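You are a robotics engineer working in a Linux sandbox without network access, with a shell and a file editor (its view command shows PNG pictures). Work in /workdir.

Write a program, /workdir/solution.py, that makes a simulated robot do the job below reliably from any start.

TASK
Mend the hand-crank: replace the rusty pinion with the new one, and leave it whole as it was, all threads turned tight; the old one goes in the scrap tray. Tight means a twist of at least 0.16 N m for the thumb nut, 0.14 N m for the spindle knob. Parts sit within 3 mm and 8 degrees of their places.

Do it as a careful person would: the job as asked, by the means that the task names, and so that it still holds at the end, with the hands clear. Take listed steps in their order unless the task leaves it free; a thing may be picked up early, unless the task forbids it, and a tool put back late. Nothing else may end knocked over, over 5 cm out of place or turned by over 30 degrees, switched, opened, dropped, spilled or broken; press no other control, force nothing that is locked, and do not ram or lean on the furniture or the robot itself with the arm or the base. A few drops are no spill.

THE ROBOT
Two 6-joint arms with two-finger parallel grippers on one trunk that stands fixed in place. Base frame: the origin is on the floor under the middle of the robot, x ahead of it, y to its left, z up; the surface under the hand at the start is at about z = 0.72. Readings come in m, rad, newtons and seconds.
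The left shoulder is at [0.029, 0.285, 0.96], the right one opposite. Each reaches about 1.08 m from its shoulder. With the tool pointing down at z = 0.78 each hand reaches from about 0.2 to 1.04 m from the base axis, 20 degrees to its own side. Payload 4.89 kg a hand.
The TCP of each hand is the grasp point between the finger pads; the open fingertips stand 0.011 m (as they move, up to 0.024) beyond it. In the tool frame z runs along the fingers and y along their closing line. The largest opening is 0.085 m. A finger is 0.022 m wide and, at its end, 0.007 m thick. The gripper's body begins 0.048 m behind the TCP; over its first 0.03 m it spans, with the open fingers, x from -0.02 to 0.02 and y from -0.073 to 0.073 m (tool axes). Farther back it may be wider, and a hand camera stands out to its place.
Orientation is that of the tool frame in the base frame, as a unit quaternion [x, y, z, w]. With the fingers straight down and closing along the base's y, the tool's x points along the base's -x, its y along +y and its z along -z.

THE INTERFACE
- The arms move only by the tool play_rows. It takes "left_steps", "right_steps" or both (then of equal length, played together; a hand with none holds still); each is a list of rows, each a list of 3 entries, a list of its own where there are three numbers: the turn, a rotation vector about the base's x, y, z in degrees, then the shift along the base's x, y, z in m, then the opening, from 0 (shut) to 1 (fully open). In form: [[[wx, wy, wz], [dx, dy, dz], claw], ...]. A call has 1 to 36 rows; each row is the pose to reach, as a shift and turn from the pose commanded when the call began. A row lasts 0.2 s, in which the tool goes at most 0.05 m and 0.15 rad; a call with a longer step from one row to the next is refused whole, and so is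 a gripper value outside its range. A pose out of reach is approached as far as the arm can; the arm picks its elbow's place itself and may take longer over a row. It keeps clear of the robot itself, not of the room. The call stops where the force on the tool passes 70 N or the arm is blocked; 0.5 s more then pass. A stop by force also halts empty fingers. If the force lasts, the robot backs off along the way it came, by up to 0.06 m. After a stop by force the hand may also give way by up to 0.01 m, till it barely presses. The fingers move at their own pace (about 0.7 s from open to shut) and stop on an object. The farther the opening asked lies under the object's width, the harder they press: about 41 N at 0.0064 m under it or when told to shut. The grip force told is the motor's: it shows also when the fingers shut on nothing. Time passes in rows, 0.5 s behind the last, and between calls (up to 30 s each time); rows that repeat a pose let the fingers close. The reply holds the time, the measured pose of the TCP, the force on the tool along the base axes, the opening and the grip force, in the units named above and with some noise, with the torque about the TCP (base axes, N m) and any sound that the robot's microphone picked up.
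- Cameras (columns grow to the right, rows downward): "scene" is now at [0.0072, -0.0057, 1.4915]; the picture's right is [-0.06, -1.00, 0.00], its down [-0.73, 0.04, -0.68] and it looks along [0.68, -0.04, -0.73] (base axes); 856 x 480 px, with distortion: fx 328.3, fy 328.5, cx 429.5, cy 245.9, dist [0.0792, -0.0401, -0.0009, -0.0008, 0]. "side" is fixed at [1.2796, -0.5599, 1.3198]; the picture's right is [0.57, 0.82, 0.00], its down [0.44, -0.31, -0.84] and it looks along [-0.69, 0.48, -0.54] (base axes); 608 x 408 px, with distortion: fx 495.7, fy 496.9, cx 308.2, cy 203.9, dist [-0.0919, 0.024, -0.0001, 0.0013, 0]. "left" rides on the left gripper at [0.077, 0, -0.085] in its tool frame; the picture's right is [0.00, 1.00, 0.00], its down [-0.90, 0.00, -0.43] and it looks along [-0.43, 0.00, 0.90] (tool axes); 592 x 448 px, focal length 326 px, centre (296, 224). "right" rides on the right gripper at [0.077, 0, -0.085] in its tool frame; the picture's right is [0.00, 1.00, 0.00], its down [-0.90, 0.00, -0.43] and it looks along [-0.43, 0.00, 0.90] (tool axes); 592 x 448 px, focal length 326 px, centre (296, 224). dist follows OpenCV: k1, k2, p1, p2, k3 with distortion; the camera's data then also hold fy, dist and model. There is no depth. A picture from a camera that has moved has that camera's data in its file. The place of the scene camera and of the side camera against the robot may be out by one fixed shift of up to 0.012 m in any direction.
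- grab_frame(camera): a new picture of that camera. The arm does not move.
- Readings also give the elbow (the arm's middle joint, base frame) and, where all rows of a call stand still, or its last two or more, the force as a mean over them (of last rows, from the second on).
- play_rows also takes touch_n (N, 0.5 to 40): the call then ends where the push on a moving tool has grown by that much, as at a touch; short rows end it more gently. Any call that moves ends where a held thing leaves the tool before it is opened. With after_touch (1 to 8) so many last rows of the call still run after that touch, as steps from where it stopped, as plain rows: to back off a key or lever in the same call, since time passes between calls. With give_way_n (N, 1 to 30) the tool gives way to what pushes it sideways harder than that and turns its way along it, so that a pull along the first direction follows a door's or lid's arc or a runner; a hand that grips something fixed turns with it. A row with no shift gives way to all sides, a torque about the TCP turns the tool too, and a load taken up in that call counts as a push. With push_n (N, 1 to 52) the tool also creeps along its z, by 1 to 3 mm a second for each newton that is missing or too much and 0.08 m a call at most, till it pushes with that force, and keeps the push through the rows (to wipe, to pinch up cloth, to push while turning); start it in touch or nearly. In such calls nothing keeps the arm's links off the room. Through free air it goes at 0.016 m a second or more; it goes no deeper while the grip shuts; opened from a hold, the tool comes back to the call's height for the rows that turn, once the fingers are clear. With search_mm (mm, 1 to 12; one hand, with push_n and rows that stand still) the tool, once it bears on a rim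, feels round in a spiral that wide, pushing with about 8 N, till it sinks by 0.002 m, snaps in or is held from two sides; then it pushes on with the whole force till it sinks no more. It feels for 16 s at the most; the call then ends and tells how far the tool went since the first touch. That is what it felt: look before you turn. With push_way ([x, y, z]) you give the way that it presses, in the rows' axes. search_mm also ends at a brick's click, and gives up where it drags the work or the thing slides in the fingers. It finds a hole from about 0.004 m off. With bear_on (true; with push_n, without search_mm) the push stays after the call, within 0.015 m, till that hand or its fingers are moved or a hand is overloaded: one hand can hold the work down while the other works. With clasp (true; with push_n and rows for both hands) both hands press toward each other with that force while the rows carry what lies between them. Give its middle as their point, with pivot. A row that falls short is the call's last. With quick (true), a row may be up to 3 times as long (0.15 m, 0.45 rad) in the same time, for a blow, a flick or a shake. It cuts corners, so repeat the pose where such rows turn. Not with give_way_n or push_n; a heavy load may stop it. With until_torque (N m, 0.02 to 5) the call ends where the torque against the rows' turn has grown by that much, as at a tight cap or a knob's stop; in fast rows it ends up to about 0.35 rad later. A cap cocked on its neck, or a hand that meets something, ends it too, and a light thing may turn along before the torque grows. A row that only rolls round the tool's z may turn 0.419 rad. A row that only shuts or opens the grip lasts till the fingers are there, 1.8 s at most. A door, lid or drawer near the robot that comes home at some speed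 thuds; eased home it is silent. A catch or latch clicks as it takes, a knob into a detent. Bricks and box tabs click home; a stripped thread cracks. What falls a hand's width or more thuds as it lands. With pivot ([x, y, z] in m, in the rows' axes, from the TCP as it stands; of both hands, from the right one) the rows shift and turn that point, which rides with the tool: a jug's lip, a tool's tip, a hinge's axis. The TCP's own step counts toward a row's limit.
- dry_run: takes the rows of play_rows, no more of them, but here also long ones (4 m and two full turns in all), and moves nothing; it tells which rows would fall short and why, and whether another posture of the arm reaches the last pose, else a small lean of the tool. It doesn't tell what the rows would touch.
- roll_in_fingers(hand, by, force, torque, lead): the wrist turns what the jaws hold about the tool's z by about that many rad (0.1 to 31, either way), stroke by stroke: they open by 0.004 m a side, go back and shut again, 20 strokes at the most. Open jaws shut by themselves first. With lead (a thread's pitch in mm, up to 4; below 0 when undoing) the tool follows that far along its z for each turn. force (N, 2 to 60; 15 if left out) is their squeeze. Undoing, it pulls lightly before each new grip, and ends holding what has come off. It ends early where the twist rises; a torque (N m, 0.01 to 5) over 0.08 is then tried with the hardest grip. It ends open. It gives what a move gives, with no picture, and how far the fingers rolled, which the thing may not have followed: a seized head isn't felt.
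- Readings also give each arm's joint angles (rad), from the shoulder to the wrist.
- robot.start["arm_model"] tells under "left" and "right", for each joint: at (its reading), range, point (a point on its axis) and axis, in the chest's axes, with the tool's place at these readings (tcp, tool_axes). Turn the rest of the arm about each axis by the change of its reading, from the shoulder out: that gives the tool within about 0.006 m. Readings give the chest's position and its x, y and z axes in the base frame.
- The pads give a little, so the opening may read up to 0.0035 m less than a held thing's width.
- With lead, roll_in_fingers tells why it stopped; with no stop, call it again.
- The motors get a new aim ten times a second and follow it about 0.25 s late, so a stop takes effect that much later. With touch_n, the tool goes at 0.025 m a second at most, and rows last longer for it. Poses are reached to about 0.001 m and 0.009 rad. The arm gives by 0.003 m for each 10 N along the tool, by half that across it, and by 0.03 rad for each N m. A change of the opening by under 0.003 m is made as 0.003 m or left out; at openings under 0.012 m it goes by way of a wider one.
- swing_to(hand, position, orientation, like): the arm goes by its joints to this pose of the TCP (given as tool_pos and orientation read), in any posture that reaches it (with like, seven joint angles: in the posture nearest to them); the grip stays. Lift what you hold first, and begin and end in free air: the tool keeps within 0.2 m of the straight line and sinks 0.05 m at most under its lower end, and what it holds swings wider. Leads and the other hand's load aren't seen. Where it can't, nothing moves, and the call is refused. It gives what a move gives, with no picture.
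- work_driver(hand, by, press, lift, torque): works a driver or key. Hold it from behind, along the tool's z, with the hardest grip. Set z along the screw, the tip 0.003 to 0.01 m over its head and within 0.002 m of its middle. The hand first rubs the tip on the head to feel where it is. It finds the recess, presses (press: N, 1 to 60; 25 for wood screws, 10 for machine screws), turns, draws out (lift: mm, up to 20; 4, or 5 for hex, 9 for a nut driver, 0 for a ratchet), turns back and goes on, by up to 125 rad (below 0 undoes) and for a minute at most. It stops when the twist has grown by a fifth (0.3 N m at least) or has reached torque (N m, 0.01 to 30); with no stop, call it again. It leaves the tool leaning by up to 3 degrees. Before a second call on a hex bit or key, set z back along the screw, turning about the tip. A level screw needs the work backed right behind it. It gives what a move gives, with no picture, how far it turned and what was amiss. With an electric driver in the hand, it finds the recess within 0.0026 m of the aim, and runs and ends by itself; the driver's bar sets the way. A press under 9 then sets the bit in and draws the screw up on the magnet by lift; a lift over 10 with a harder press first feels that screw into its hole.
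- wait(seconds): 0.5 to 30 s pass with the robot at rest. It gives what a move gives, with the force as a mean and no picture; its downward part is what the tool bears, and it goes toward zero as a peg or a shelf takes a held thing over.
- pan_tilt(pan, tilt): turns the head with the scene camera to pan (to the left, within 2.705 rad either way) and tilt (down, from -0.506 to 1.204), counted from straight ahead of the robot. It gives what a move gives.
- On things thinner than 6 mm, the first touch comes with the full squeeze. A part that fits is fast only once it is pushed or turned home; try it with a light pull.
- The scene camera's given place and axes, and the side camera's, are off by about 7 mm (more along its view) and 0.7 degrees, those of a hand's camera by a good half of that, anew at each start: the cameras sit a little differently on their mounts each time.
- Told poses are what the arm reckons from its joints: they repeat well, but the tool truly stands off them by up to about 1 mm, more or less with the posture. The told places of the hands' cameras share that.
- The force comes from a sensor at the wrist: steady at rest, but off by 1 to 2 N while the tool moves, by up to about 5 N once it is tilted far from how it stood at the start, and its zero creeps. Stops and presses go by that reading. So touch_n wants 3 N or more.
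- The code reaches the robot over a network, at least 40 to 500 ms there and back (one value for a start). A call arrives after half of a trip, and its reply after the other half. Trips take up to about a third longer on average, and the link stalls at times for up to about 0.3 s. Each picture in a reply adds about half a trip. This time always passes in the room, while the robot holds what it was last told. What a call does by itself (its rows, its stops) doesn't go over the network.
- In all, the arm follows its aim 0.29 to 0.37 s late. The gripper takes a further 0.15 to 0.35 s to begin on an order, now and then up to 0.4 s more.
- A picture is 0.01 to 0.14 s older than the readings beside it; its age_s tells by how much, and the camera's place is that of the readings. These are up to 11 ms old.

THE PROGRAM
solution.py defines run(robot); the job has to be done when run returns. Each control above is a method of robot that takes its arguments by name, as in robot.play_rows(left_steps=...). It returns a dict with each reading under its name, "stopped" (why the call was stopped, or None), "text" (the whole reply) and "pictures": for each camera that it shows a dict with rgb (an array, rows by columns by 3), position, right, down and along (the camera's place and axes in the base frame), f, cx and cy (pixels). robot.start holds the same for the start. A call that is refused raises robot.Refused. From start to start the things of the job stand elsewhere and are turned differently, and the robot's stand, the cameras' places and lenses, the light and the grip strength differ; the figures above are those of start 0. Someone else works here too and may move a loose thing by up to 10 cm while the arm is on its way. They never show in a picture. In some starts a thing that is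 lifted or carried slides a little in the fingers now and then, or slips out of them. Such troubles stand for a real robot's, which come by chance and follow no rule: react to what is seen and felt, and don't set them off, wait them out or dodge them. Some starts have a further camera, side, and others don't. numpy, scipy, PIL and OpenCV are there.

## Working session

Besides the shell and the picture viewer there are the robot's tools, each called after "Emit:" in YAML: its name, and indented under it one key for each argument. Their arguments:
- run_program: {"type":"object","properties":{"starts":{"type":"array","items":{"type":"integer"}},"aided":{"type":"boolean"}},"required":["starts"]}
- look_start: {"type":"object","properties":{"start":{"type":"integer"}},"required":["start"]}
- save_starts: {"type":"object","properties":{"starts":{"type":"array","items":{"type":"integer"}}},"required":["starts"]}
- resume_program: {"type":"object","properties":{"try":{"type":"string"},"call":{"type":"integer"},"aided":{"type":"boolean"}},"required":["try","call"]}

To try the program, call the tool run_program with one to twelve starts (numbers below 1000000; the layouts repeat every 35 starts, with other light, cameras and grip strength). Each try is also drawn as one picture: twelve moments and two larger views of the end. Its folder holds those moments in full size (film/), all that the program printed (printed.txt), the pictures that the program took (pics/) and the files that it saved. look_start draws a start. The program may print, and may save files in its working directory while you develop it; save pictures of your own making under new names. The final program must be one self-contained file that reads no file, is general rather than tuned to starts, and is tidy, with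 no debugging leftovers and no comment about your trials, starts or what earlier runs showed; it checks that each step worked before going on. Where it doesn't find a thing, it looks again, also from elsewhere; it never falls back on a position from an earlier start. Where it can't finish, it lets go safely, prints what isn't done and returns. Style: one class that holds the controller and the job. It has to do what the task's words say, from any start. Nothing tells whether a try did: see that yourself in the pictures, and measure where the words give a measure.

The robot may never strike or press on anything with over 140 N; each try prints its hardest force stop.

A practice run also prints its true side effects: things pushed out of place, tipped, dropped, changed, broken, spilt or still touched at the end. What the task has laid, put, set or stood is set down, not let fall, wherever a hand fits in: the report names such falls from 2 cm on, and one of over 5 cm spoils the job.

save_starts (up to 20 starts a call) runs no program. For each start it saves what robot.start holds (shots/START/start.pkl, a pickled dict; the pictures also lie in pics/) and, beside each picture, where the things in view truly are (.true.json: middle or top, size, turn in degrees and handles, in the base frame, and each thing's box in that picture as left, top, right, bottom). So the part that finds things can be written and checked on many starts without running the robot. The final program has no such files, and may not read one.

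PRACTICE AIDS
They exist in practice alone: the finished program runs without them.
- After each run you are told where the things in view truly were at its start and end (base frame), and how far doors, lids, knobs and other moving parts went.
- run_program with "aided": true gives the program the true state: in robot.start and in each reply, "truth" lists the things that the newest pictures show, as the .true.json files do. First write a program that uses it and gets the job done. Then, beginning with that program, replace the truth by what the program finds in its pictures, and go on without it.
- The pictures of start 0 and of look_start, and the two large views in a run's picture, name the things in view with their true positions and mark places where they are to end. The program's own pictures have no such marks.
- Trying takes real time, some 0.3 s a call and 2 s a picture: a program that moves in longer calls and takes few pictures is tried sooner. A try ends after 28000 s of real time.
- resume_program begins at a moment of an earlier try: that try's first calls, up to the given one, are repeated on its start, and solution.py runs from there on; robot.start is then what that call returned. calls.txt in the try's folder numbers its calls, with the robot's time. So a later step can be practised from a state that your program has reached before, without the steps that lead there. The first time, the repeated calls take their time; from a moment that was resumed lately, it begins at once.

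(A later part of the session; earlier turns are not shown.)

```bash
cd /workdir && ls && wc -l src/*.py && cat build.sh && cat src/a_geom.py src/a_see.py
```

```text
__pycache__
build.sh
data
dev
dump.py
keep.sh
last.sh
m0.png
m1.png
m2.png
m3.png
mont.py
pics
runs
shots
sl.sh
solution.py
src
src_r20
src_r22
start0
truth.py
  155 src/a_geom.py
  207 src/a_see.py
   70 src/b_parts.py
   61 src/b_shapes.py
  236 src/c_move.py
  271 src/d_look.py
  435 src/e_job.py
 1435 total
#!/bin/bash
cd /workdir; cat src/a_geom.py src/a_see.py src/b_shapes.py src/b_parts.py src/c_move.py src/d_look.py src/e_job.py > solution.py
[ "$1" = dev ] && cat dev/spy.py >> solution.py
[ -n "$2" ] && cat $2 >> solution.py
python3 -m py_compile solution.py && wc -l solution.py
"""Mend the hand-crank: take it apart, swap the rusty pinion for the new one, build it up again."""
from itertools import product
from types import SimpleNamespace

import cv2
import numpy as np
from numpy.linalg import inv, norm
from scipy import ndimage
from scipy.optimize import least_squares
from scipy.spatial import ConvexHull, KDTree
from scipy.spatial.transform import Rotation

MM = 0.001
UP = np.array([0.0, 0.0, 1.0])


# ---- Poses: 4 x 4 matrices, lengths in metres, angles in degrees ----

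def shift(x=0.0, y=0.0, z=0.0):
    pose = np.eye(4)
    pose[:3, 3] = x, y, z
    return pose


def turn(x=0.0, y=0.0, z=0.0):
    pose = np.eye(4)
    pose[:3, :3] = cv2.Rodrigues(np.radians([x, y, z]))[0]
    return pose


def apply(pose, points):
    return np.asarray(points) @ pose[:3, :3].T + pose[:3, 3]


def turn_of(pose):
    return Rotation.from_matrix(pose[:3, :3]).as_rotvec(degrees=True)


def yaw_of(pose):
    return np.degrees(np.arctan2(pose[1, 0] - pose[0, 1], pose[0, 0] + pose[1, 1]))


def tilt_of(pose):
    return np.degrees(np.arccos(np.clip(pose[2, 2], -1, 1)))


def wrap(angle, period=360):
    return (angle + period / 2) % period - period / 2


def lean(towards, angle):
    """The turn that tips the vertical by angle towards a heading."""
    return turn(z=towards) @ turn(y=angle) @ turn(z=-towards)


def lattice(reach, step, heights=(0.0,)):
    """Offsets that fill a disc, at each of the heights."""
    line = np.arange(-round(reach / step), round(reach / step) + 1) * step
    points = np.stack(np.meshgrid(line, line, heights), -1).reshape(-1, 3)
    return points[norm(points[:, :2], axis=1) <= reach + step / 2]


# ---- Shapes: the edges a camera can see and the convex solids that hide them ----
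# Outlines run anticlockwise and are given in mm. Each edge sample holds its place, its
# direction, the normal of its face and, on a curved wall, the normal of the next face.

def circle(radius, x=0.0, y=0.0, corners=32):
    angles = np.arange(corners) * 2 * np.pi / corners
    return np.c_[np.cos(angles), np.sin(angles)] * radius + (x, y)


def box(x0, x1, y0, y1):
    return np.array([(x0, y0), (x1, y0), (x1, y1), (x0, y1)], float)


def hull(*outlines):
    points = np.vstack(outlines)
    return points[ConvexHull(points).vertices]


def around(outline, count):
    return [outline @ turn(z=360 * i / count)[:2, :2].T for i in range(count)]


def tooth(*profile):
    """A gear tooth along x from its (radius, half width) pairs."""
    flank = np.array(profile, float)
    return np.vstack([flank * (1, -1), flank[::-1]])


def rim(outline, z, facing=1, step=1.5):
    """The border of a flat face."""
    sides = np.roll(outline, -1, 0) - outline
    lengths = norm(sides, axis=1)
    ends = np.cumsum(lengths)
    count = round(ends[-1] / step)
    way = (np.arange(count) + 0.5) * ends[-1] / count
    side = np.searchsorted(ends, way)
    edges = np.zeros((count, 4, 3))
    edges[:, 1, :2] = sides[side] / lengths[side, None]
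    edges[:, 0, :2] = (outline[side] + edges[:, 1, :2] * (way - ends[side] + lengths[side])[:, None]) * MM
    edges[:, 0, 2], edges[:, 2, 2] = z * MM, facing
    return edges, []


def wall_normals(outline):
    sides = np.roll(outline, -1, 0) - outline
    return np.c_[sides[:, 1], -sides[:, 0], np.zeros(len(sides))] / norm(sides, axis=1)[:, None]


def solid(outline, low, high):
    """A convex prism that only hides what lies behind it, as planes with the inside below zero."""
    normals = wall_normals(outline)
    walls = np.c_[normals, -np.sum(normals[:, :2] * outline, 1) * MM]
    return np.zeros((0, 4, 3)), [np.vstack([walls, (0, 0, 1, -high * MM), (0, 0, -1, low * MM)])]


def wall(outline, low, high, step=1.5):
    """A convex prism of which only the contour of its wall shows."""
    normals = wall_normals(outline)
    edges = [[(*corner * MM, z * MM), UP, normals[i], normals[i - 1]]
             for i, corner in enumerate(outline) for z in np.arange(low + step, high - step / 2, step)]
    return np.reshape(edges, (-1, 4, 3)), solid(outline, low, high)[1]


def ribs(outline, low, high):
    """Upright edges at the corners of an outline, which show from every side."""
    return wall(outline, low, high)[0] * np.array([1, 1, 0, 0])[:, None], []


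def prism(outline, low, high, step=1.5):
    return join(wall(outline, low, high, step), rim(outline, high, 1, step), rim(outline, low, -1, step))


def join(*shapes):
    return np.concatenate([edges for edges, _ in shapes]), [planes for _, solids in shapes for planes in solids]


def moved(pose, shape):
    edges = shape[0] @ pose[:3, :3].T
    edges[:, 0] += pose[:3, 3]
    return edges, [planes @ inv(pose) for planes in shape[1]]


def hidden(points, eye, solids, margin):
    """Which points have one of the solids, grown by the margin, between them and the eye."""
    covered = np.zeros(len(points), bool)
    for planes in solids:
        outside = points @ planes[:, :3].T + planes[:, 3] - margin
        rate = (eye - points) @ planes[:, :3].T + 1e-12
        crossing = -outside / rate
        enters = np.where(rate < 0, crossing, 0).max(1, initial=0)
        covered |= enters < np.where(rate > 0, crossing, 1).min(1, initial=1)
    return covered


# ---- Matching shapes to pictures ----
# A play says how far a fit may move a pose along and about each of its own axes (mm, degrees).

FLAT = (5, 5, 0, 0, 0, 5)
FREE = (5, 5, 5, 15, 15, 10)


def make_view(shot, mount, screens):
    """A picture made ready for matching; screens are the solids that stand in front of the room."""
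    rgb, focal, centre = shot['rgb'], shot['f'], np.array([shot['cx'], shot['cy']])
    if 'dist' in shot:
        lens, ideal = (np.array([[focal, 0, centre[0]], [0, fy, centre[1]], [0, 0, 1]]) for fy in (shot['fy'], focal))
        rgb = cv2.undistort(rgb, lens, np.asarray(shot['dist']), None, ideal)
    camera = shift(*shot['position'])
    camera[:3, :3] = Rotation.from_matrix(np.c_[shot['right'], shot['down'], shot['along']]).as_matrix()
    lab = cv2.GaussianBlur(cv2.cvtColor(rgb.astype(np.float32) / 255, cv2.COLOR_RGB2Lab), (0, 0), 0.6)
    across, down = (cv2.Scharr(lab, -1, *axis) / 32 for axis in ((1, 0), (0, 1)))
    grain = np.dstack([(across ** 2 - down ** 2).sum(2), (2 * across * down).sum(2)])
    grain /= (across ** 2 + down ** 2).sum(2, keepdims=True) + 2
    return SimpleNamespace(rgb=rgb, lab=lab, grain=grain, focal=focal, centre=centre,
                           camera=camera @ mount, screens=screens)


def behind(view, shape):
    """A view with a shape, given in the base frame, counted among what hides the room."""
    return SimpleNamespace(**{**vars(view), 'screens': view.screens + shape[1]})


def sample(image, pixels):
    pixels = np.atleast_3d(pixels.T).T.astype(np.float32)
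    return cv2.remap(image, pixels[..., 0], pixels[..., 1], cv2.INTER_LINEAR)


def project(view, points):
    """Pixels of points in the base frame, and which of them the picture shows."""
    seen = apply(inv(view.camera), points)
    pixels = view.centre + view.focal * seen[:, :2] / np.maximum(seen[:, 2:], MM)
    inside = (pixels > 3).all(1) & (pixels < np.array(view.lab.shape[1::-1]) - 4).all(1)
    return pixels, inside & ~hidden(points, view.camera[:3, 3], view.screens, 1.5 * MM)


def cast(view, pixels, height):
    """Where the rays through pixels meet a level plane."""
    rays = np.c_[(pixels - view.centre) / view.focal, np.ones(len(pixels))] @ view.camera[:3, :3].T
    return view.camera[:3, 3] + rays * (height - view.camera[2, 3]) / np.minimum(rays[:, 2:], -0.01)


def cast_all(view, height):
    rows, columns = view.lab.shape[:2]
    return cast(view, np.mgrid[:columns, :rows].T.reshape(-1, 2), height).reshape(rows, columns, 3)


def facing_edges(view, shape, pose, most=None):
    """The edges of a shape that it does not hide itself, in the base frame, with their weights.

    Edges seen end on count for less, as do those in the shade of upright walls."""
    edges, solids = shape
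    eye = apply(inv(pose), view.camera[:3, 3])
    face, next_face = (np.einsum('ij,ij->i', edges[:, i], eye - edges[:, 0]) for i in (2, 3))
    edges = edges[face * next_face <= 0]
    edges = edges[::len(edges) // most + 1] if most else edges
    edges = edges[~hidden(edges[:, 0], eye, solids, -0.15 * MM)]
    rays = edges[:, 0] - eye
    end_on = np.sum(rays * edges[:, 1], 1) / norm(rays, axis=1)
    shaded = (edges[:, 2] @ pose[2, :3] < -0.7) | (np.abs(edges[:, 1] @ pose[2, :3]) > 0.9)
    return apply(pose, edges[:, 0]), edges[:, 1] @ pose[:3, :3].T, np.where(shaded, 0.3, 1) * np.sqrt(1 - end_on ** 2)


def edge_pixels(view, points, directions):
    """Edge samples as the camera has them: place, pixel and the unit normal in the picture."""
    seen = apply(inv(view.camera), points)
    directions = directions @ view.camera[:3, :3]
    flat = seen[:, :2] / np.maximum(seen[:, 2:], MM)
    normals = (directions[:, :2] - flat * directions[:, 2:])[:, ::-1] * (-1, 1)
    return seen, view.centre + view.focal * flat, normals / (norm(normals, axis=1, keepdims=True) + 1e-9)


def grain_of(normals):
    """The grain that edges with these normals give a picture: opposite for edges that cross."""
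    across, down = normals.T
    return np.c_[across ** 2 - down ** 2, 2 * across * down]


def telling(grain, weights):
    """A shape's weighted grain, less most of what a single straight edge would give too."""
    return weights[:, None] * (grain - 0.8 * weights @ grain / max(weights.sum(), 1))


def match(views, shape, pose, share):
    """How well the views bear out a shape at a pose, of which this share must show: 0 by chance, 1 at best."""
    total = shown = whole = 0
    for view in views:
        points, directions, weights = facing_edges(view, shape, pose)
        _, pixels, normals = edge_pixels(view, points, directions)
        wanted = telling(grain_of(normals), weights * project(view, points)[1])
        whole += weights.sum()
        shown += np.sum(grain_of(normals) * wanted)
        total += np.sum(sample(view.grain, pixels)[0] * wanted)
    return total / max(shown, share * whole)


def scan(views, shape, poses, offsets, step):
    """Each pose at its best offset, the likeliest first."""
    middle = offsets.mean(0)
    scores = np.zeros((len(poses), len(offsets)))
    for view in views:
        blur = 0.4 * step * view.focal / norm(poses[0][:3, 3] + middle - view.camera[:3, 3])
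        grain = cv2.GaussianBlur(view.grain, (0, 0), blur)
        moves = np.float32((offsets - middle) @ view.camera[:3, :3]).T[:, :, None]
        for pose, score in zip(poses, scores):
            points, directions, weights = facing_edges(view, shape, shift(*middle) @ pose, 200)
            seen, _, normals = edge_pixels(view, points, directions)
            x, y, depth = moves + np.float32(seen).T[:, None]
            scale = float(view.focal) / np.maximum(depth, MM)
            found = cv2.remap(grain, x * scale + float(view.centre[0]), y * scale + float(view.centre[1]),
                              cv2.INTER_LINEAR)
            wanted = telling(grain_of(normals), weights)
            score += found.reshape(len(offsets), -1) @ np.float32(wanted).ravel() / np.sum(grain_of(normals) * wanted)
    return [shift(*offsets[scores[i].argmax()]) @ poses[i] for i in np.argsort(-scores.max(1))]


def nearest_edges(view, pixels, normals, reach):
    """How far along each normal the picture has its edge (pixels), and how sure that edge is."""
    steps = np.arange(-reach - 1.5, reach + 1.6, 0.5)
    lines = pixels[:, None] + normals[:, None] * steps[:, None]
    aside = normals[:, None, ::-1] * (0.8, -0.8)
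    colour = sum(sample(view.lab, lines + k * aside) for k in (-1, 0, 1)) / 3
    change = norm(colour[:, 4:] + colour[:, 3:-1] - colour[:, 1:-3] - colour[:, :-4], axis=2) / 3
    steps, around_peak = steps[3:-3], np.stack([change[:, :-2], change[:, 1:-1], change[:, 2:]])
    before, peak, after = around_peak
    appeal = ((peak >= before) & (peak > after)) * peak / (peak + 6) * np.exp(-(steps / reach) ** 2)
    best = appeal.argmax(1)
    before, peak, after = around_peak[:, np.arange(len(best)), best]
    fine = 0.25 * np.clip((after - before) / (2 * peak - before - after + 1e-6), -1, 1)
    return steps[best] + fine, (appeal.max(1) > 0) * peak ** 2 / (peak ** 2 + 9)


def fit(views, shape, pose, play, reaches=(4, 3, 3, 2, 2), camera_play=(0,) * 6):
    """Draw a shape onto the edges in the views; with camera_play the views' camera is moved too."""
    scale = np.r_[play, camera_play] * np.tile(np.repeat([MM, np.pi / 180], 3), 2)
    gone = np.zeros(12)
    for reach in reaches:
        stiffness, pull = np.eye(12), -gone
        for view in views:
            points, directions, weights = facing_edges(view, shape, pose)
            seen, pixels, normals = edge_pixels(view, points, directions)
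            miss, sure = nearest_edges(view, pixels, normals, reach)
            weights = weights * project(view, points)[1] * sure / (1 + (miss / (0.45 * reach)) ** 2)
            depth = np.maximum(seen[:, 2:], MM)
            slope = view.focal / depth * np.c_[normals, -np.sum(normals * seen[:, :2] / depth, 1)]
            own = slope @ view.camera[:3, :3].T @ pose[:3, :3]
            rows = np.c_[own, np.cross(apply(inv(pose), points), own), -slope, -np.cross(seen, slope)] * scale
            stiffness += rows.T @ (rows * weights[:, None])
            pull = pull + rows.T @ (weights * miss)
        change = np.linalg.solve(stiffness, pull)
        gone += change
        thing, camera = (shift(*part[:3]) @ turn(*np.degrees(part[3:])) for part in np.split(change * scale, 2))
        pose = pose @ thing
        for view in views:
            view.camera = view.camera @ camera
    return pose


def locate(views, shape, poses, offsets, step, play, share=0.3):
    """The best fit that can be had from any of the poses at any of the offsets, and its match."""
    nudge = np.degrees(step / 2 / norm(shape[0][:, 0, :2], axis=1).max()) * (play[5] > 0)
    found = []
    for pose in scan(views, shape, poses, offsets, step)[:6]:
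        near = [pose @ turn(z=angle) for angle in {-nudge, 0, nudge}]
        pose = fit(views, shape, scan(views, shape, near, lattice(step, step / 4), step / 3)[0], play)
        found.append((pose, match(views, shape, pose, share)))
    return max(found, key=lambda entry: entry[1])


def discover(views, shape, middle, turns, places, step, likeness=1):
    """As locate, for a shape that is free every way: with its middle near one of the places, in any of the turns.

    likeness is how often it looks much the same in a full turn about its axis."""
    points = shape[0][:, 0]
    nudges = np.vstack([np.zeros(3), np.eye(3), -np.eye(3)]) * np.degrees(1 / norm(points - middle, axis=1).max())
    found = []
    for pose in scan(views, shape, [lying @ shift(*-middle) for lying in turns], places, step)[:10]:
        for size in step * np.array([1, 0.7, 0.5, 0.35]):
            near = [pose @ shift(*middle) @ turn(*size * nudge) @ shift(*-middle) for nudge in nudges]
            pose = scan(views, shape, near, lattice(size, size / 2, np.linspace(-size, size, 5)), size)[0]
        spun = [pose @ turn(z=360 * i / likeness) for i in range(likeness)]
        pose = fit(views, shape, scan(views, shape, spun, np.zeros((1, 3)), step / 2)[0], FREE)
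        found.append((pose, match(views, shape, pose, 0.3)))
    return max(found, key=lambda entry: entry[1])


def greenness(lab):
    return -lab[..., 1] / (lab[..., 0] + 16)


def blobs(mask):
    """The middles of a mask's patches that are thick enough to be a part, the most clear-cut first."""
    mask = cv2.morphologyEx(mask.astype(np.uint8), cv2.MORPH_CLOSE, np.ones((3, 3)))
    depth = cv2.GaussianBlur(cv2.distanceTransform(np.pad(mask[1:-1, 1:-1], 1), cv2.DIST_L2, 5), (0, 0), 1.5)
    peaks = np.argwhere((depth > 3.8) & (depth == ndimage.maximum_filter(depth, 21)))[:, ::-1]
    found = []
    for x, y in peaks:
        ring = sample(depth, circle(1.5 * depth[y, x] + 6, x, y))[0] / depth[y, x]
        ridge = np.minimum(ring, np.roll(ring, len(ring) // 2)).max()
        found += [(ridge, x, y)] * int(ridge < 0.65)
    return np.reshape(sorted(found), (-1, 3))[:, 1:]
```

```bash
cd /workdir && cat src/b_shapes.py src/b_parts.py
```

```text
def fingers(gap):
    """The two fingers in the hand's frame: origin at the TCP, z up the tool, closing along y."""
    inner, tip = gap / 2 / MM, -tip_length(gap) / MM
    finger = join(solid(box(-11, 11, inner, inner + 8), tip, tip + 38),
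                  solid(box(-10, 10, inner, inner + 15), tip + 8, tip + 45),
                  solid(box(-19, 19, inner * 0.8, inner + 45), tip + 38, 70))
    return join(finger, moved(turn(z=180), finger))


def tip_length(gap):
    """How far the fingertips stand beyond the TCP."""
    return np.interp(gap, [0.028, 0.042, 0.060, 0.078, 0.085], [0.0240, 0.0222, 0.0189, 0.0136, 0.0108])


def fingertips(gap):
    return np.array([(x, y * (gap / 2 + 0.008), -tip_length(gap)) for x in (-0.011, 0.011) for y in (-1, 1)])


def open_round(width):
    """The opening with which the fingers go round a part."""
    return min(width + 0.012, WIDE_OPEN)


def peg(radius, x, low, high):
    return join(solid(circle(radius, x), low, high), rim(circle(radius, x), high))


# ---- The things of the job: each frame lies in the thing's underside, on its bore if it has one ----

SPINDLE, PIN, STUD, PETALS = -13, 35, 71, 14
BOARD_SIZE = np.array([0.350, 0.145])
BOARD = join(rim(box(-350, 350, -145, 145), 0, step=10), rim(box(-342, 342, -137, 137), 0, step=10))
LEAFLET_SHEET = shift(z=-0.007) @ turn(x=60)
LEAFLET = moved(LEAFLET_SHEET, rim(box(-210, 210, 0, 306), 0, step=10))
TRAY = join(rim(box(-55, 55, -42.5, 42.5), 22, step=3), rim(box(-52, 52, -39.5, 39.5), 22, step=6),
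            rim(box(-55, 55, -42.5, 42.5), 0, step=3), solid(box(-55, 55, -42.5, 42.5), 0, 4),
            *[solid(wall, 0, 22) for wall in around(box(52, 55, -42.5, 42.5), 2) + around(box(-55, 55, 39.5, 42.5), 2)])
BASE = prism(box(-92.7, 92.7, -59.7, 59.7), 0, 10, 2)
PLATE = join(BASE, rim(hull(circle(46, SPINDLE), circle(20, 36)), 15.2, step=3),
             peg(2.9, SPINDLE, 10, 84), peg(2.8, PIN, 10, 38.4),
             *[join(solid(circle(6, x), 10, 42), peg(2.1, x, 42, 55)) for x in (-STUD, STUD)])
GEAR = join(rim(np.vstack(around(tooth((33, 1.9), (35.7, 1.6), (37.8, 0.8)), 36)), 10),
            solid(circle(35), 0, 10), peg(10, 0, 10, 41.5), peg(6.9, 0, 41.5, 58))
PINION_TEETH = around(tooth((8.4, 1.45), (11.6, 1.45), (13.8, 0.65)), 12)
PINION = join(prism(circle(8.2), 9, 23, 1), solid(circle(8.4), 0, 10), rim(circle(4.3), 22.7, step=1), rim(circle(4.3), 0, -1, 1),
              rim(np.vstack(PINION_TEETH), 10, step=1), rim(np.vstack(PINION_TEETH), 0, -1, 1),
              ribs(circle(13.8, corners=12), 0, 10), *[solid(outline, 0, 10) for outline in PINION_TEETH])
COVER = join(prism(hull(circle(43.5), circle(19, PIN - SPINDLE)), 0, 28.8, 3),
             *[rim(petal, 29, step=2) for petal in around(circle(np.array([5.5, 2.65]), 26.5), PETALS)],
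             *[rim(circle(radius), 29, step=4) for radius in (10.5, 14.6, 16.3, 36.6, 38.4)],
             *[peg(9.5, x - SPINDLE, 25, 28) for x in (-STUD, STUD)],
             solid(box(-STUD - SPINDLE, STUD - SPINDLE, -7.5, 7.5), 25, 28.5))
ARM = join(prism(circle(15.1), 0, 7.6), prism(circle(13.1), 7, 16.2), rim(circle(7.7), 16.2), rim(circle(7.7), 0, -1),
           prism(hull(circle(8.8), circle(6.8, 0, 67)), 0.3, 6.9),
           wall(circle(6.5, 0, 66), 7, 20), wall(circle(8.5, 0, 66), 24, 42), rim(circle(8.5, 0, 66), 42, step=3))
KNOB = join(prism(circle(13.3), 0, 9.8, 3), rim(circle(13.3), 0, -1, 0.7), rim(circle(4), 0, -1, 1),
            solid(circle(10.8), 9.8, 14.7), rim(circle(10.8), 14.7, step=1))
NUT = join(prism(circle(11.15), 3, 11.9, 1), rim(circle(3.6), 11.9, step=1),
           solid(circle(6.5), 0, 3), rim(circle(6.5), 0, -1, 1), rim(circle(3.6), 0, -1, 1))


def part(shape, seat, entry, grip, width, sides, **special):
    """What there is to know of a part.

    seat: its pose on the plate; entry, snug, guided: how far over the seat it meets its pin, the fit gets close,
    and it finds its own way; slack: by how much to turn it when it does not go in; grip: the hand's pose on it;
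    aside: where the fingers come down before they slide round it; width: between the fingers; sides: the ways
    round to hold it; waist: middle and width of a round place to take it by when it has fallen over (mm);
    pitch: of its thread (mm); hue: its colour's angles in the Lab plane."""
    points = shape[0][:, 0]
    plain = dict(snug=entry, guided=0.003, slack=0, aside=np.zeros(3), waist=None, pitch=0, hue=None)
    return SimpleNamespace(shape=shape, seat=seat, entry=entry, grip=grip, width=width, sides=sides, points=points,
                           middle=(points.min(0) + points.max(0)) / 2, keyed='slack' in special, **{**plain, **special})


def pinion(hue):
    return part(PINION, shift(PIN * MM, 0, 0.016) @ turn(z=15), 0.023, shift(z=0.037) @ turn(z=22.5), 0.0165, 8,
                slack=9, waist=(0, 0, 5, 27), hue=hue)


def nut(x):
    return part(NUT, shift(x * MM, 0, 0.0448), 0.009, shift(z=0.026), 0.023, 8,
                waist=(0, 0, 7.5, 23), pitch=1.0, hue=BRASS)


def ways_to_lie(piece):
    """The turns a part can come to rest in: upright, upside down, on its side, and leaning on something."""
    yaws = range(0, 360, 12)
    spins = yaws if piece.sides == 1 else (0, 10, 20) if piece.keyed else (0,)
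    return ([turn(z=spin) for spin in spins],
            [turn(y=180) @ turn(z=spin) for spin in spins],
            [turn(z=yaw) @ turn(y=tip) @ turn(z=spin) for yaw in yaws for tip in (90, 110)
             for spin in ((-7, 187) if piece.sides == 1 else spins)],
            [lean(towards, tip) @ turn(z=spin) for tip, apart in ((15, 60), (30, 30), (45, 20))
             for towards in range(0, 360, apart) for spin in spins])


BRASS, RUST = (62, 115), (20, 62)
PARTS = {
    'knob': part(KNOB, shift(SPINDLE * MM, 0, 0.0745), 0.0075, shift(z=0.026), 0.0285, 8,
                 waist=(0, 0, 5, 28), pitch=1.25),
    'crank arm': part(ARM, shift(SPINDLE * MM, 0, 0.058), 0.026, shift(0, 0.033, 0.025) @ turn(z=90), 0.017, 1,
                      snug=0.017, slack=3, waist=(0, 66, 34, 17)),
    'rear nut': nut(-STUD),
    'front nut': nut(STUD),
    'cover': part(COVER, shift(SPINDLE * MM, 0, 0.016), 0.042, shift(0.0245, 0, 0.023), 0.082, 1,
                  snug=0.018, guided=0.011, slack=1, aside=np.array([0.006, 0, 0])),
    'rusty pinion': pinion(RUST),
    'new pinion': pinion(BRASS),
}
SHAPES = {'plate': PLATE, 'gear': GEAR, 'tray': TRAY, **{name: PARTS[name].shape for name in PARTS}}
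OVER_THE_PINION = ('knob', 'crank arm', 'rear nut', 'front nut', 'cover')
TIGHT, BREAK_LOOSE = 0.3, 0.5   # N m
SURE, CERTAIN = 0.38, 0.55      # matches that count as seen, and that end a search

# ---- The robot ----

OUTWARD = {'left': 1, 'right': -1}
ARM_LENGTH, WRIST, WRIST_BACK, WRIST_ASIDE, LINK_RADIUS = 0.817, 0.242, 0.100, 0.134, 0.055
CAMERA = np.array([-0.077, 0.0, 0.085])
WIDE_OPEN = 0.085
PARK = np.array([0.45, 0.48, 1.12])
TABLE_HEIGHT, BOARD_HEIGHT = 0.72, 0.007
HOVER = 0.045
TURN_STEP = 0.5
FEELING_ROUND = ((0, 0, 0), (0, 0, 0), (1, 0, 0), (0, 1, 0), (-1, 0, 0), (0, -1, 0), (0, 0, 1), (0, 0, -1),
                 (1, 1, 0), (-1, 1, 0), (-1, -1, 0), (1, -1, 0), (0, 0, 2), (0, 0, -2))
TRIES = 10
CRAMPED = 'the hand has no room or reach there'
```

```bash
cd /workdir && cat src/c_move.py
```

```text
class CrankMender:
    """Sees the crank and its parts, moves one arm among them and does the repair.

    A step that goes wrong raises RuntimeError and is begun again from what can then be seen."""

    def __init__(self, robot):
        self.robot = robot
        self.state = robot.start
        self.side = 'right'
        chest = np.array(robot.start['chest position'])
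        self.shoulder = {side: chest + robot.start['arm_model'][side]['point'][0] for side in OUTWARD}
        self.opening = {side: WIDE_OPEN for side in OUTWARD}
        self.mount = {}         # how each camera truly sits, against its told place
        self.board = shift(z=TABLE_HEIGHT + BOARD_HEIGHT)
        self.leaflet = (0, BOARD_SIZE[1] + 0.045)
        self.surroundings = np.zeros((0, 3))
        self.lookout = {}       # where the crank and the tray were last seen from
        self.before = None      # the board as it looked before the current step
        self.at = {}            # loose things, in the base frame
        self.mounted = {}       # parts on the crank, in the plate's frame
        self.lost = {}          # parts that have to be found again, and where they last were
        self.held = None
        self.in_hand = np.eye(4)
        self.held_width = 0.0
        self.refuge = None      # a free spot for the part that the current step handles
        self.failed = []        # hand poses that did not work out
        self.trouble = None     # what went wrong in the current step

    # ---- What is known ----

    def reading(self, name):
        return self.state[f'{self.side}_{name}']

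    @property
    def hand(self):
        """The working hand's pose, with z up the tool and the camera on the -x side."""
        pose = shift(*self.reading('tool_pos'))
        pose[:3, :3] = Rotation.from_quat(self.reading('orientation')).as_matrix()
        return pose @ turn(y=180)

    @property
    def felt(self):
        return self.board[2, 3]

    def pose_of(self, name):
        if name == self.held:
            return self.hand @ self.in_hand
        return self.at['plate'] @ self.mounted[name] if name in self.mounted else self.at[name]

    def forget(self, name):
        for places in (self.at, self.mounted, self.lost):
            places.pop(name, None)
        self.held = None if self.held == name else self.held

    def note(self, name, pose):
        """Count a part as lying at a pose: on the crank if that is on its pin, else loose."""
        self.forget(name)
        on_plate = inv(self.at['plate']) @ pose
        off = inv(PARTS[name].seat) @ on_plate
        if norm(off[:2, 3]) < 0.004 and off[2, 3] > -0.004 and tilt_of(off) < 25:
            self.mounted[name] = on_plate
        else:
            self.at[name] = pose

    def lose(self, name, why):
        place = apply(self.pose_of(name), PARTS[name].middle)
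        self.forget(name)
        self.lost[name] = place
        raise RuntimeError(f'the {name} {why}')

    def things(self, *without):
        """All known things that are not in the hand, as one shape in the base frame."""
        return join(moved(self.board, BOARD), *[moved(self.pose_of(name), SHAPES[name])
                                                for name in (*self.at, *self.mounted) if name not in without])

    def crank(self):
        return join(PLATE, *[moved(seat, SHAPES[name]) for name, seat in self.mounted.items()])

    def on_crank(self, name):
        """The shape of one piece of the crank, with the other pieces in its way."""
        others = self.things(name, *(set(self.at) - {'plate'}))
        return SHAPES[name][0], SHAPES[name][1] + moved(inv(self.pose_of(name)), others)[1]

    # ---- Choosing poses ----

    def posture(self, hand, side=None):
        """The arm's heading, its wrist's roll, its spare reach and the middles of its outer links."""
        side = side or self.side
        wrist = apply(hand, WRIST * UP)
        way = wrist - self.shoulder[side]
        heading = np.arctan2(way[1], way[0]) + OUTWARD[side] * np.arcsin(WRIST_ASIDE / max(norm(way[:2]), 0.2))
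        left = np.array([-np.sin(heading), np.cos(heading), 0])
        link = np.cross(left, hand[:3, 2])
        knuckle = wrist - WRIST_BACK * link / norm(link)
        cuff = knuckle + OUTWARD[side] * WRIST_ASIDE * left
        back = self.shoulder[side] - cuff
        links = [wrist, knuckle, (knuckle + cuff) / 2, cuff + OUTWARD[side] * 0.02 * left,
                 cuff + 0.1 * back, cuff + 0.2 * back]
        return SimpleNamespace(heading=np.degrees(heading), spare=ARM_LENGTH - norm(back), links=np.array(links),
                               roll=np.degrees(np.arctan2(-link @ hand[:3, 1], link @ hand[:3, 0])))

    def strain(self, hand, gap, obstacles):
        """0 for a pose that suits the arm, more as room or reach get short, infinite where they fail."""
        arm = self.posture(hand)
        spare = min(arm.spare, self.posture(shift(z=HOVER) @ hand).spare)
        if spare < 0.006 or abs(arm.roll) > 165:
            return np.inf
        tip = -tip_length(gap)
        finger = np.array([(-0.006, 0.004, 0.005, 0.005), (0.006, 0.004, 0.005, 0.005), (0, 0.006, 0.022, 0.011),
                           (0, 0.012, 0.055, 0.020)]) + (0, gap / 2, tip, 0)
        balls = np.vstack([finger, finger * (1, -1, 1, 1), (0, 0, 0.088, 0.04), (0, 0, 0.16, 0.045), (*CAMERA, 0.03)])
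        middles = np.vstack([apply(hand, balls[:, :3]), arm.links])
        radii = np.r_[balls[:, 3], [LINK_RADIUS] * len(arm.links)]
        over_table = np.where(radii > 0.015, middles[:, 2] - self.felt, 1)
        room = np.min(np.minimum(obstacles.query(middles)[0], over_table) - radii)
        if room < 0:
            return np.inf
        tried = sum(norm(hand[:3, 3] - other[:3, 3]) < 0.02 and norm(turn_of(hand @ inv(other))) < 20
                    for other in self.failed)
        return 0.3 * (arm.roll / 180) ** 2 + max(1 - spare / 0.025, 0) + max(1 - room / 0.012, 0) + tried

    def choose(self, options, gap, *without):
        """Of (cost, hand pose) options, the pose whose cost and strain add up to the least."""
        obstacles = KDTree(np.vstack([self.things(*without)[0][len(BOARD[0]):, 0], self.surroundings, -UP]))
        least, best = np.inf, None
        for cost, hand in sorted(options, key=lambda option: option[0]):
            if cost >= least:
                break
            total = cost + self.strain(hand, gap, obstacles)
            if total < least:
                least, best = total, hand
        if best is None:
            raise RuntimeError(CRAMPED)
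        return best

    # ---- Moving ----

    def call(self, control, **arguments):
        """Use a control and tell why it stopped, if it did."""
        self.state = getattr(self.robot, control)(**arguments)
        stopped = self.state['stopped'] or ''
        if self.held and ('left the tool' in stopped or self.reading('finger_gap') < 0.006):
            self.lose(self.held, 'has slipped out of the fingers')
        return stopped

    def play(self, rows, **options):
        claw = min(self.opening[self.side] / WIDE_OPEN, 1)
        steps = [[list(map(float, spin)), list(map(float, way)), float(claw)] for spin, way in rows]
        return self.call('play_rows', **{f'{self.side}_steps': steps}, **options)

    def set_gap(self, gap):
        self.opening[self.side] = gap
        self.play([(np.zeros(3), np.zeros(3))])

    def rows_to(self, goal, step):
        """The straight way to a pose, in whole steps of the arm's, bent where it would lead out of reach.

        The wrist turns the way that stays in its range. Of a long turn only the first part is told."""
        start = self.hand
        first, last = self.posture(start), self.posture(goal)
        swing = (last.heading + wrap(yaw_of(goal) - last.heading)) - (first.heading + wrap(yaw_of(start) - first.heading))
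        tip = np.round(turn_of(goal @ turn(z=-swing) @ inv(start)) / TURN_STEP) * TURN_STEP
        swing, way = round(swing / TURN_STEP) * TURN_STEP, np.round((goal - start)[:3, 3] / MM) * MM
        count = int(max(norm(way) / step, (abs(swing) + norm(tip)) / 8)) + 1
        shares = np.arange(1, count + 1) / count
        rows = []
        for share in shares[shares * abs(swing) < 160][:32]:
            pose = turn(*share * tip) @ start @ turn(z=share * swing)
            pose[:3, 3] = start[:3, 3] + share * way
            arm = self.posture(pose)
            wanting = max(min(first.spare, last.spare, 0.012) - 0.002 - arm.spare, 0) * (share < 1)
            rows.append((turn_of(pose @ inv(start)), share * way - apply(turn(z=arm.heading), (wanting, 0, 0))))
        return rows, len(rows) == count

    def glide(self, goal, step=0.04, rest=0, **options):
        """Move straight to a pose; with options that may stop the move, tell whether they did."""
        for _ in range(5):
            rows, whole = self.rows_to(goal, step)
            stopped = self.play(rows + rows[-1:] * rest, **options)
            if stopped and not options:
                raise RuntimeError(f'the arm was stopped: {stopped}')
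            if stopped or whole:
                return stopped
        raise RuntimeError('the arm does not get where it is sent')

    def settle(self, goal):
        """Come to rest and take out what error is left."""
        self.call('wait', seconds=0.5)
        self.glide(goal, 0.004, rest=2)

    def feel(self, goal, step=0.0012, beyond=0.0):
        """Go down to a pose until something is touched; tell how far above the pose that was."""
        short = np.inf
        for force in (4, 6, 7, 8):
            stopped = self.glide(shift(z=-beyond) @ goal, step, touch_n=force)
            before, short = short, self.hand[2, 3] - goal[2, 3]
            if not stopped or short < 0.0015 or before - short < MM:
                break
            self.glide(shift(z=0.003) @ self.hand)
        return short

    def droop(self):
        """How much lower than thought the held part may hang, going by how far the fingers have closed since."""
        return np.clip(4 * (self.held_width - self.reading('finger_gap') - MM), 0, 0.06) if self.held else 0.0

    def load(self):
        """The points of the fingertips and of the held part, in the hand's frame."""
        tips = fingertips(self.reading('finger_gap'))
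        return np.vstack([tips, apply(self.in_hand, PARTS[self.held].points)]) if self.held else tips

    def travel(self, goal):
        """Rise clear of what lies on the way, cross over and come down to a pose in free air."""
        start, load = self.hand, self.load()
        points = self.things()[0][:, 0]
        path = KDTree(np.linspace(start[:2, 3], goal[:2, 3], 40))
        below = points[path.query(points[:, :2])[0] < norm(load[:, :2], axis=1).max() + 0.025, 2]
        lowest = min((load @ pose[2, :3]).min() for pose in (start, goal))
        height = below.max(initial=self.felt + 0.018) + 0.012 - lowest
        above, across = (shift(z=max(height - pose[2, 3], 0)) @ pose for pose in (start, goal))
        for stage in (above, above, across, goal):
            stage = shift(z=self.droop()) @ stage
            if not np.allclose(start, stage):
                self.glide(stage, 0.015 if self.held else 0.04)
            if norm((self.hand - stage)[:3, 3]) > 0.01:
                raise RuntimeError('the arm does not get where it is sent')
            start = stage

    def rise(self, height=HOVER):
        self.glide(shift(z=height) @ self.hand, 0.008)

    def park(self):
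        """Take the arm up and out to its own side."""
        self.glide(shift(z=max(PARK[2] - self.hand[2, 3], 0)) @ self.hand)
        self.glide(shift(*PARK * (1, OUTWARD[self.side], 1)))
```

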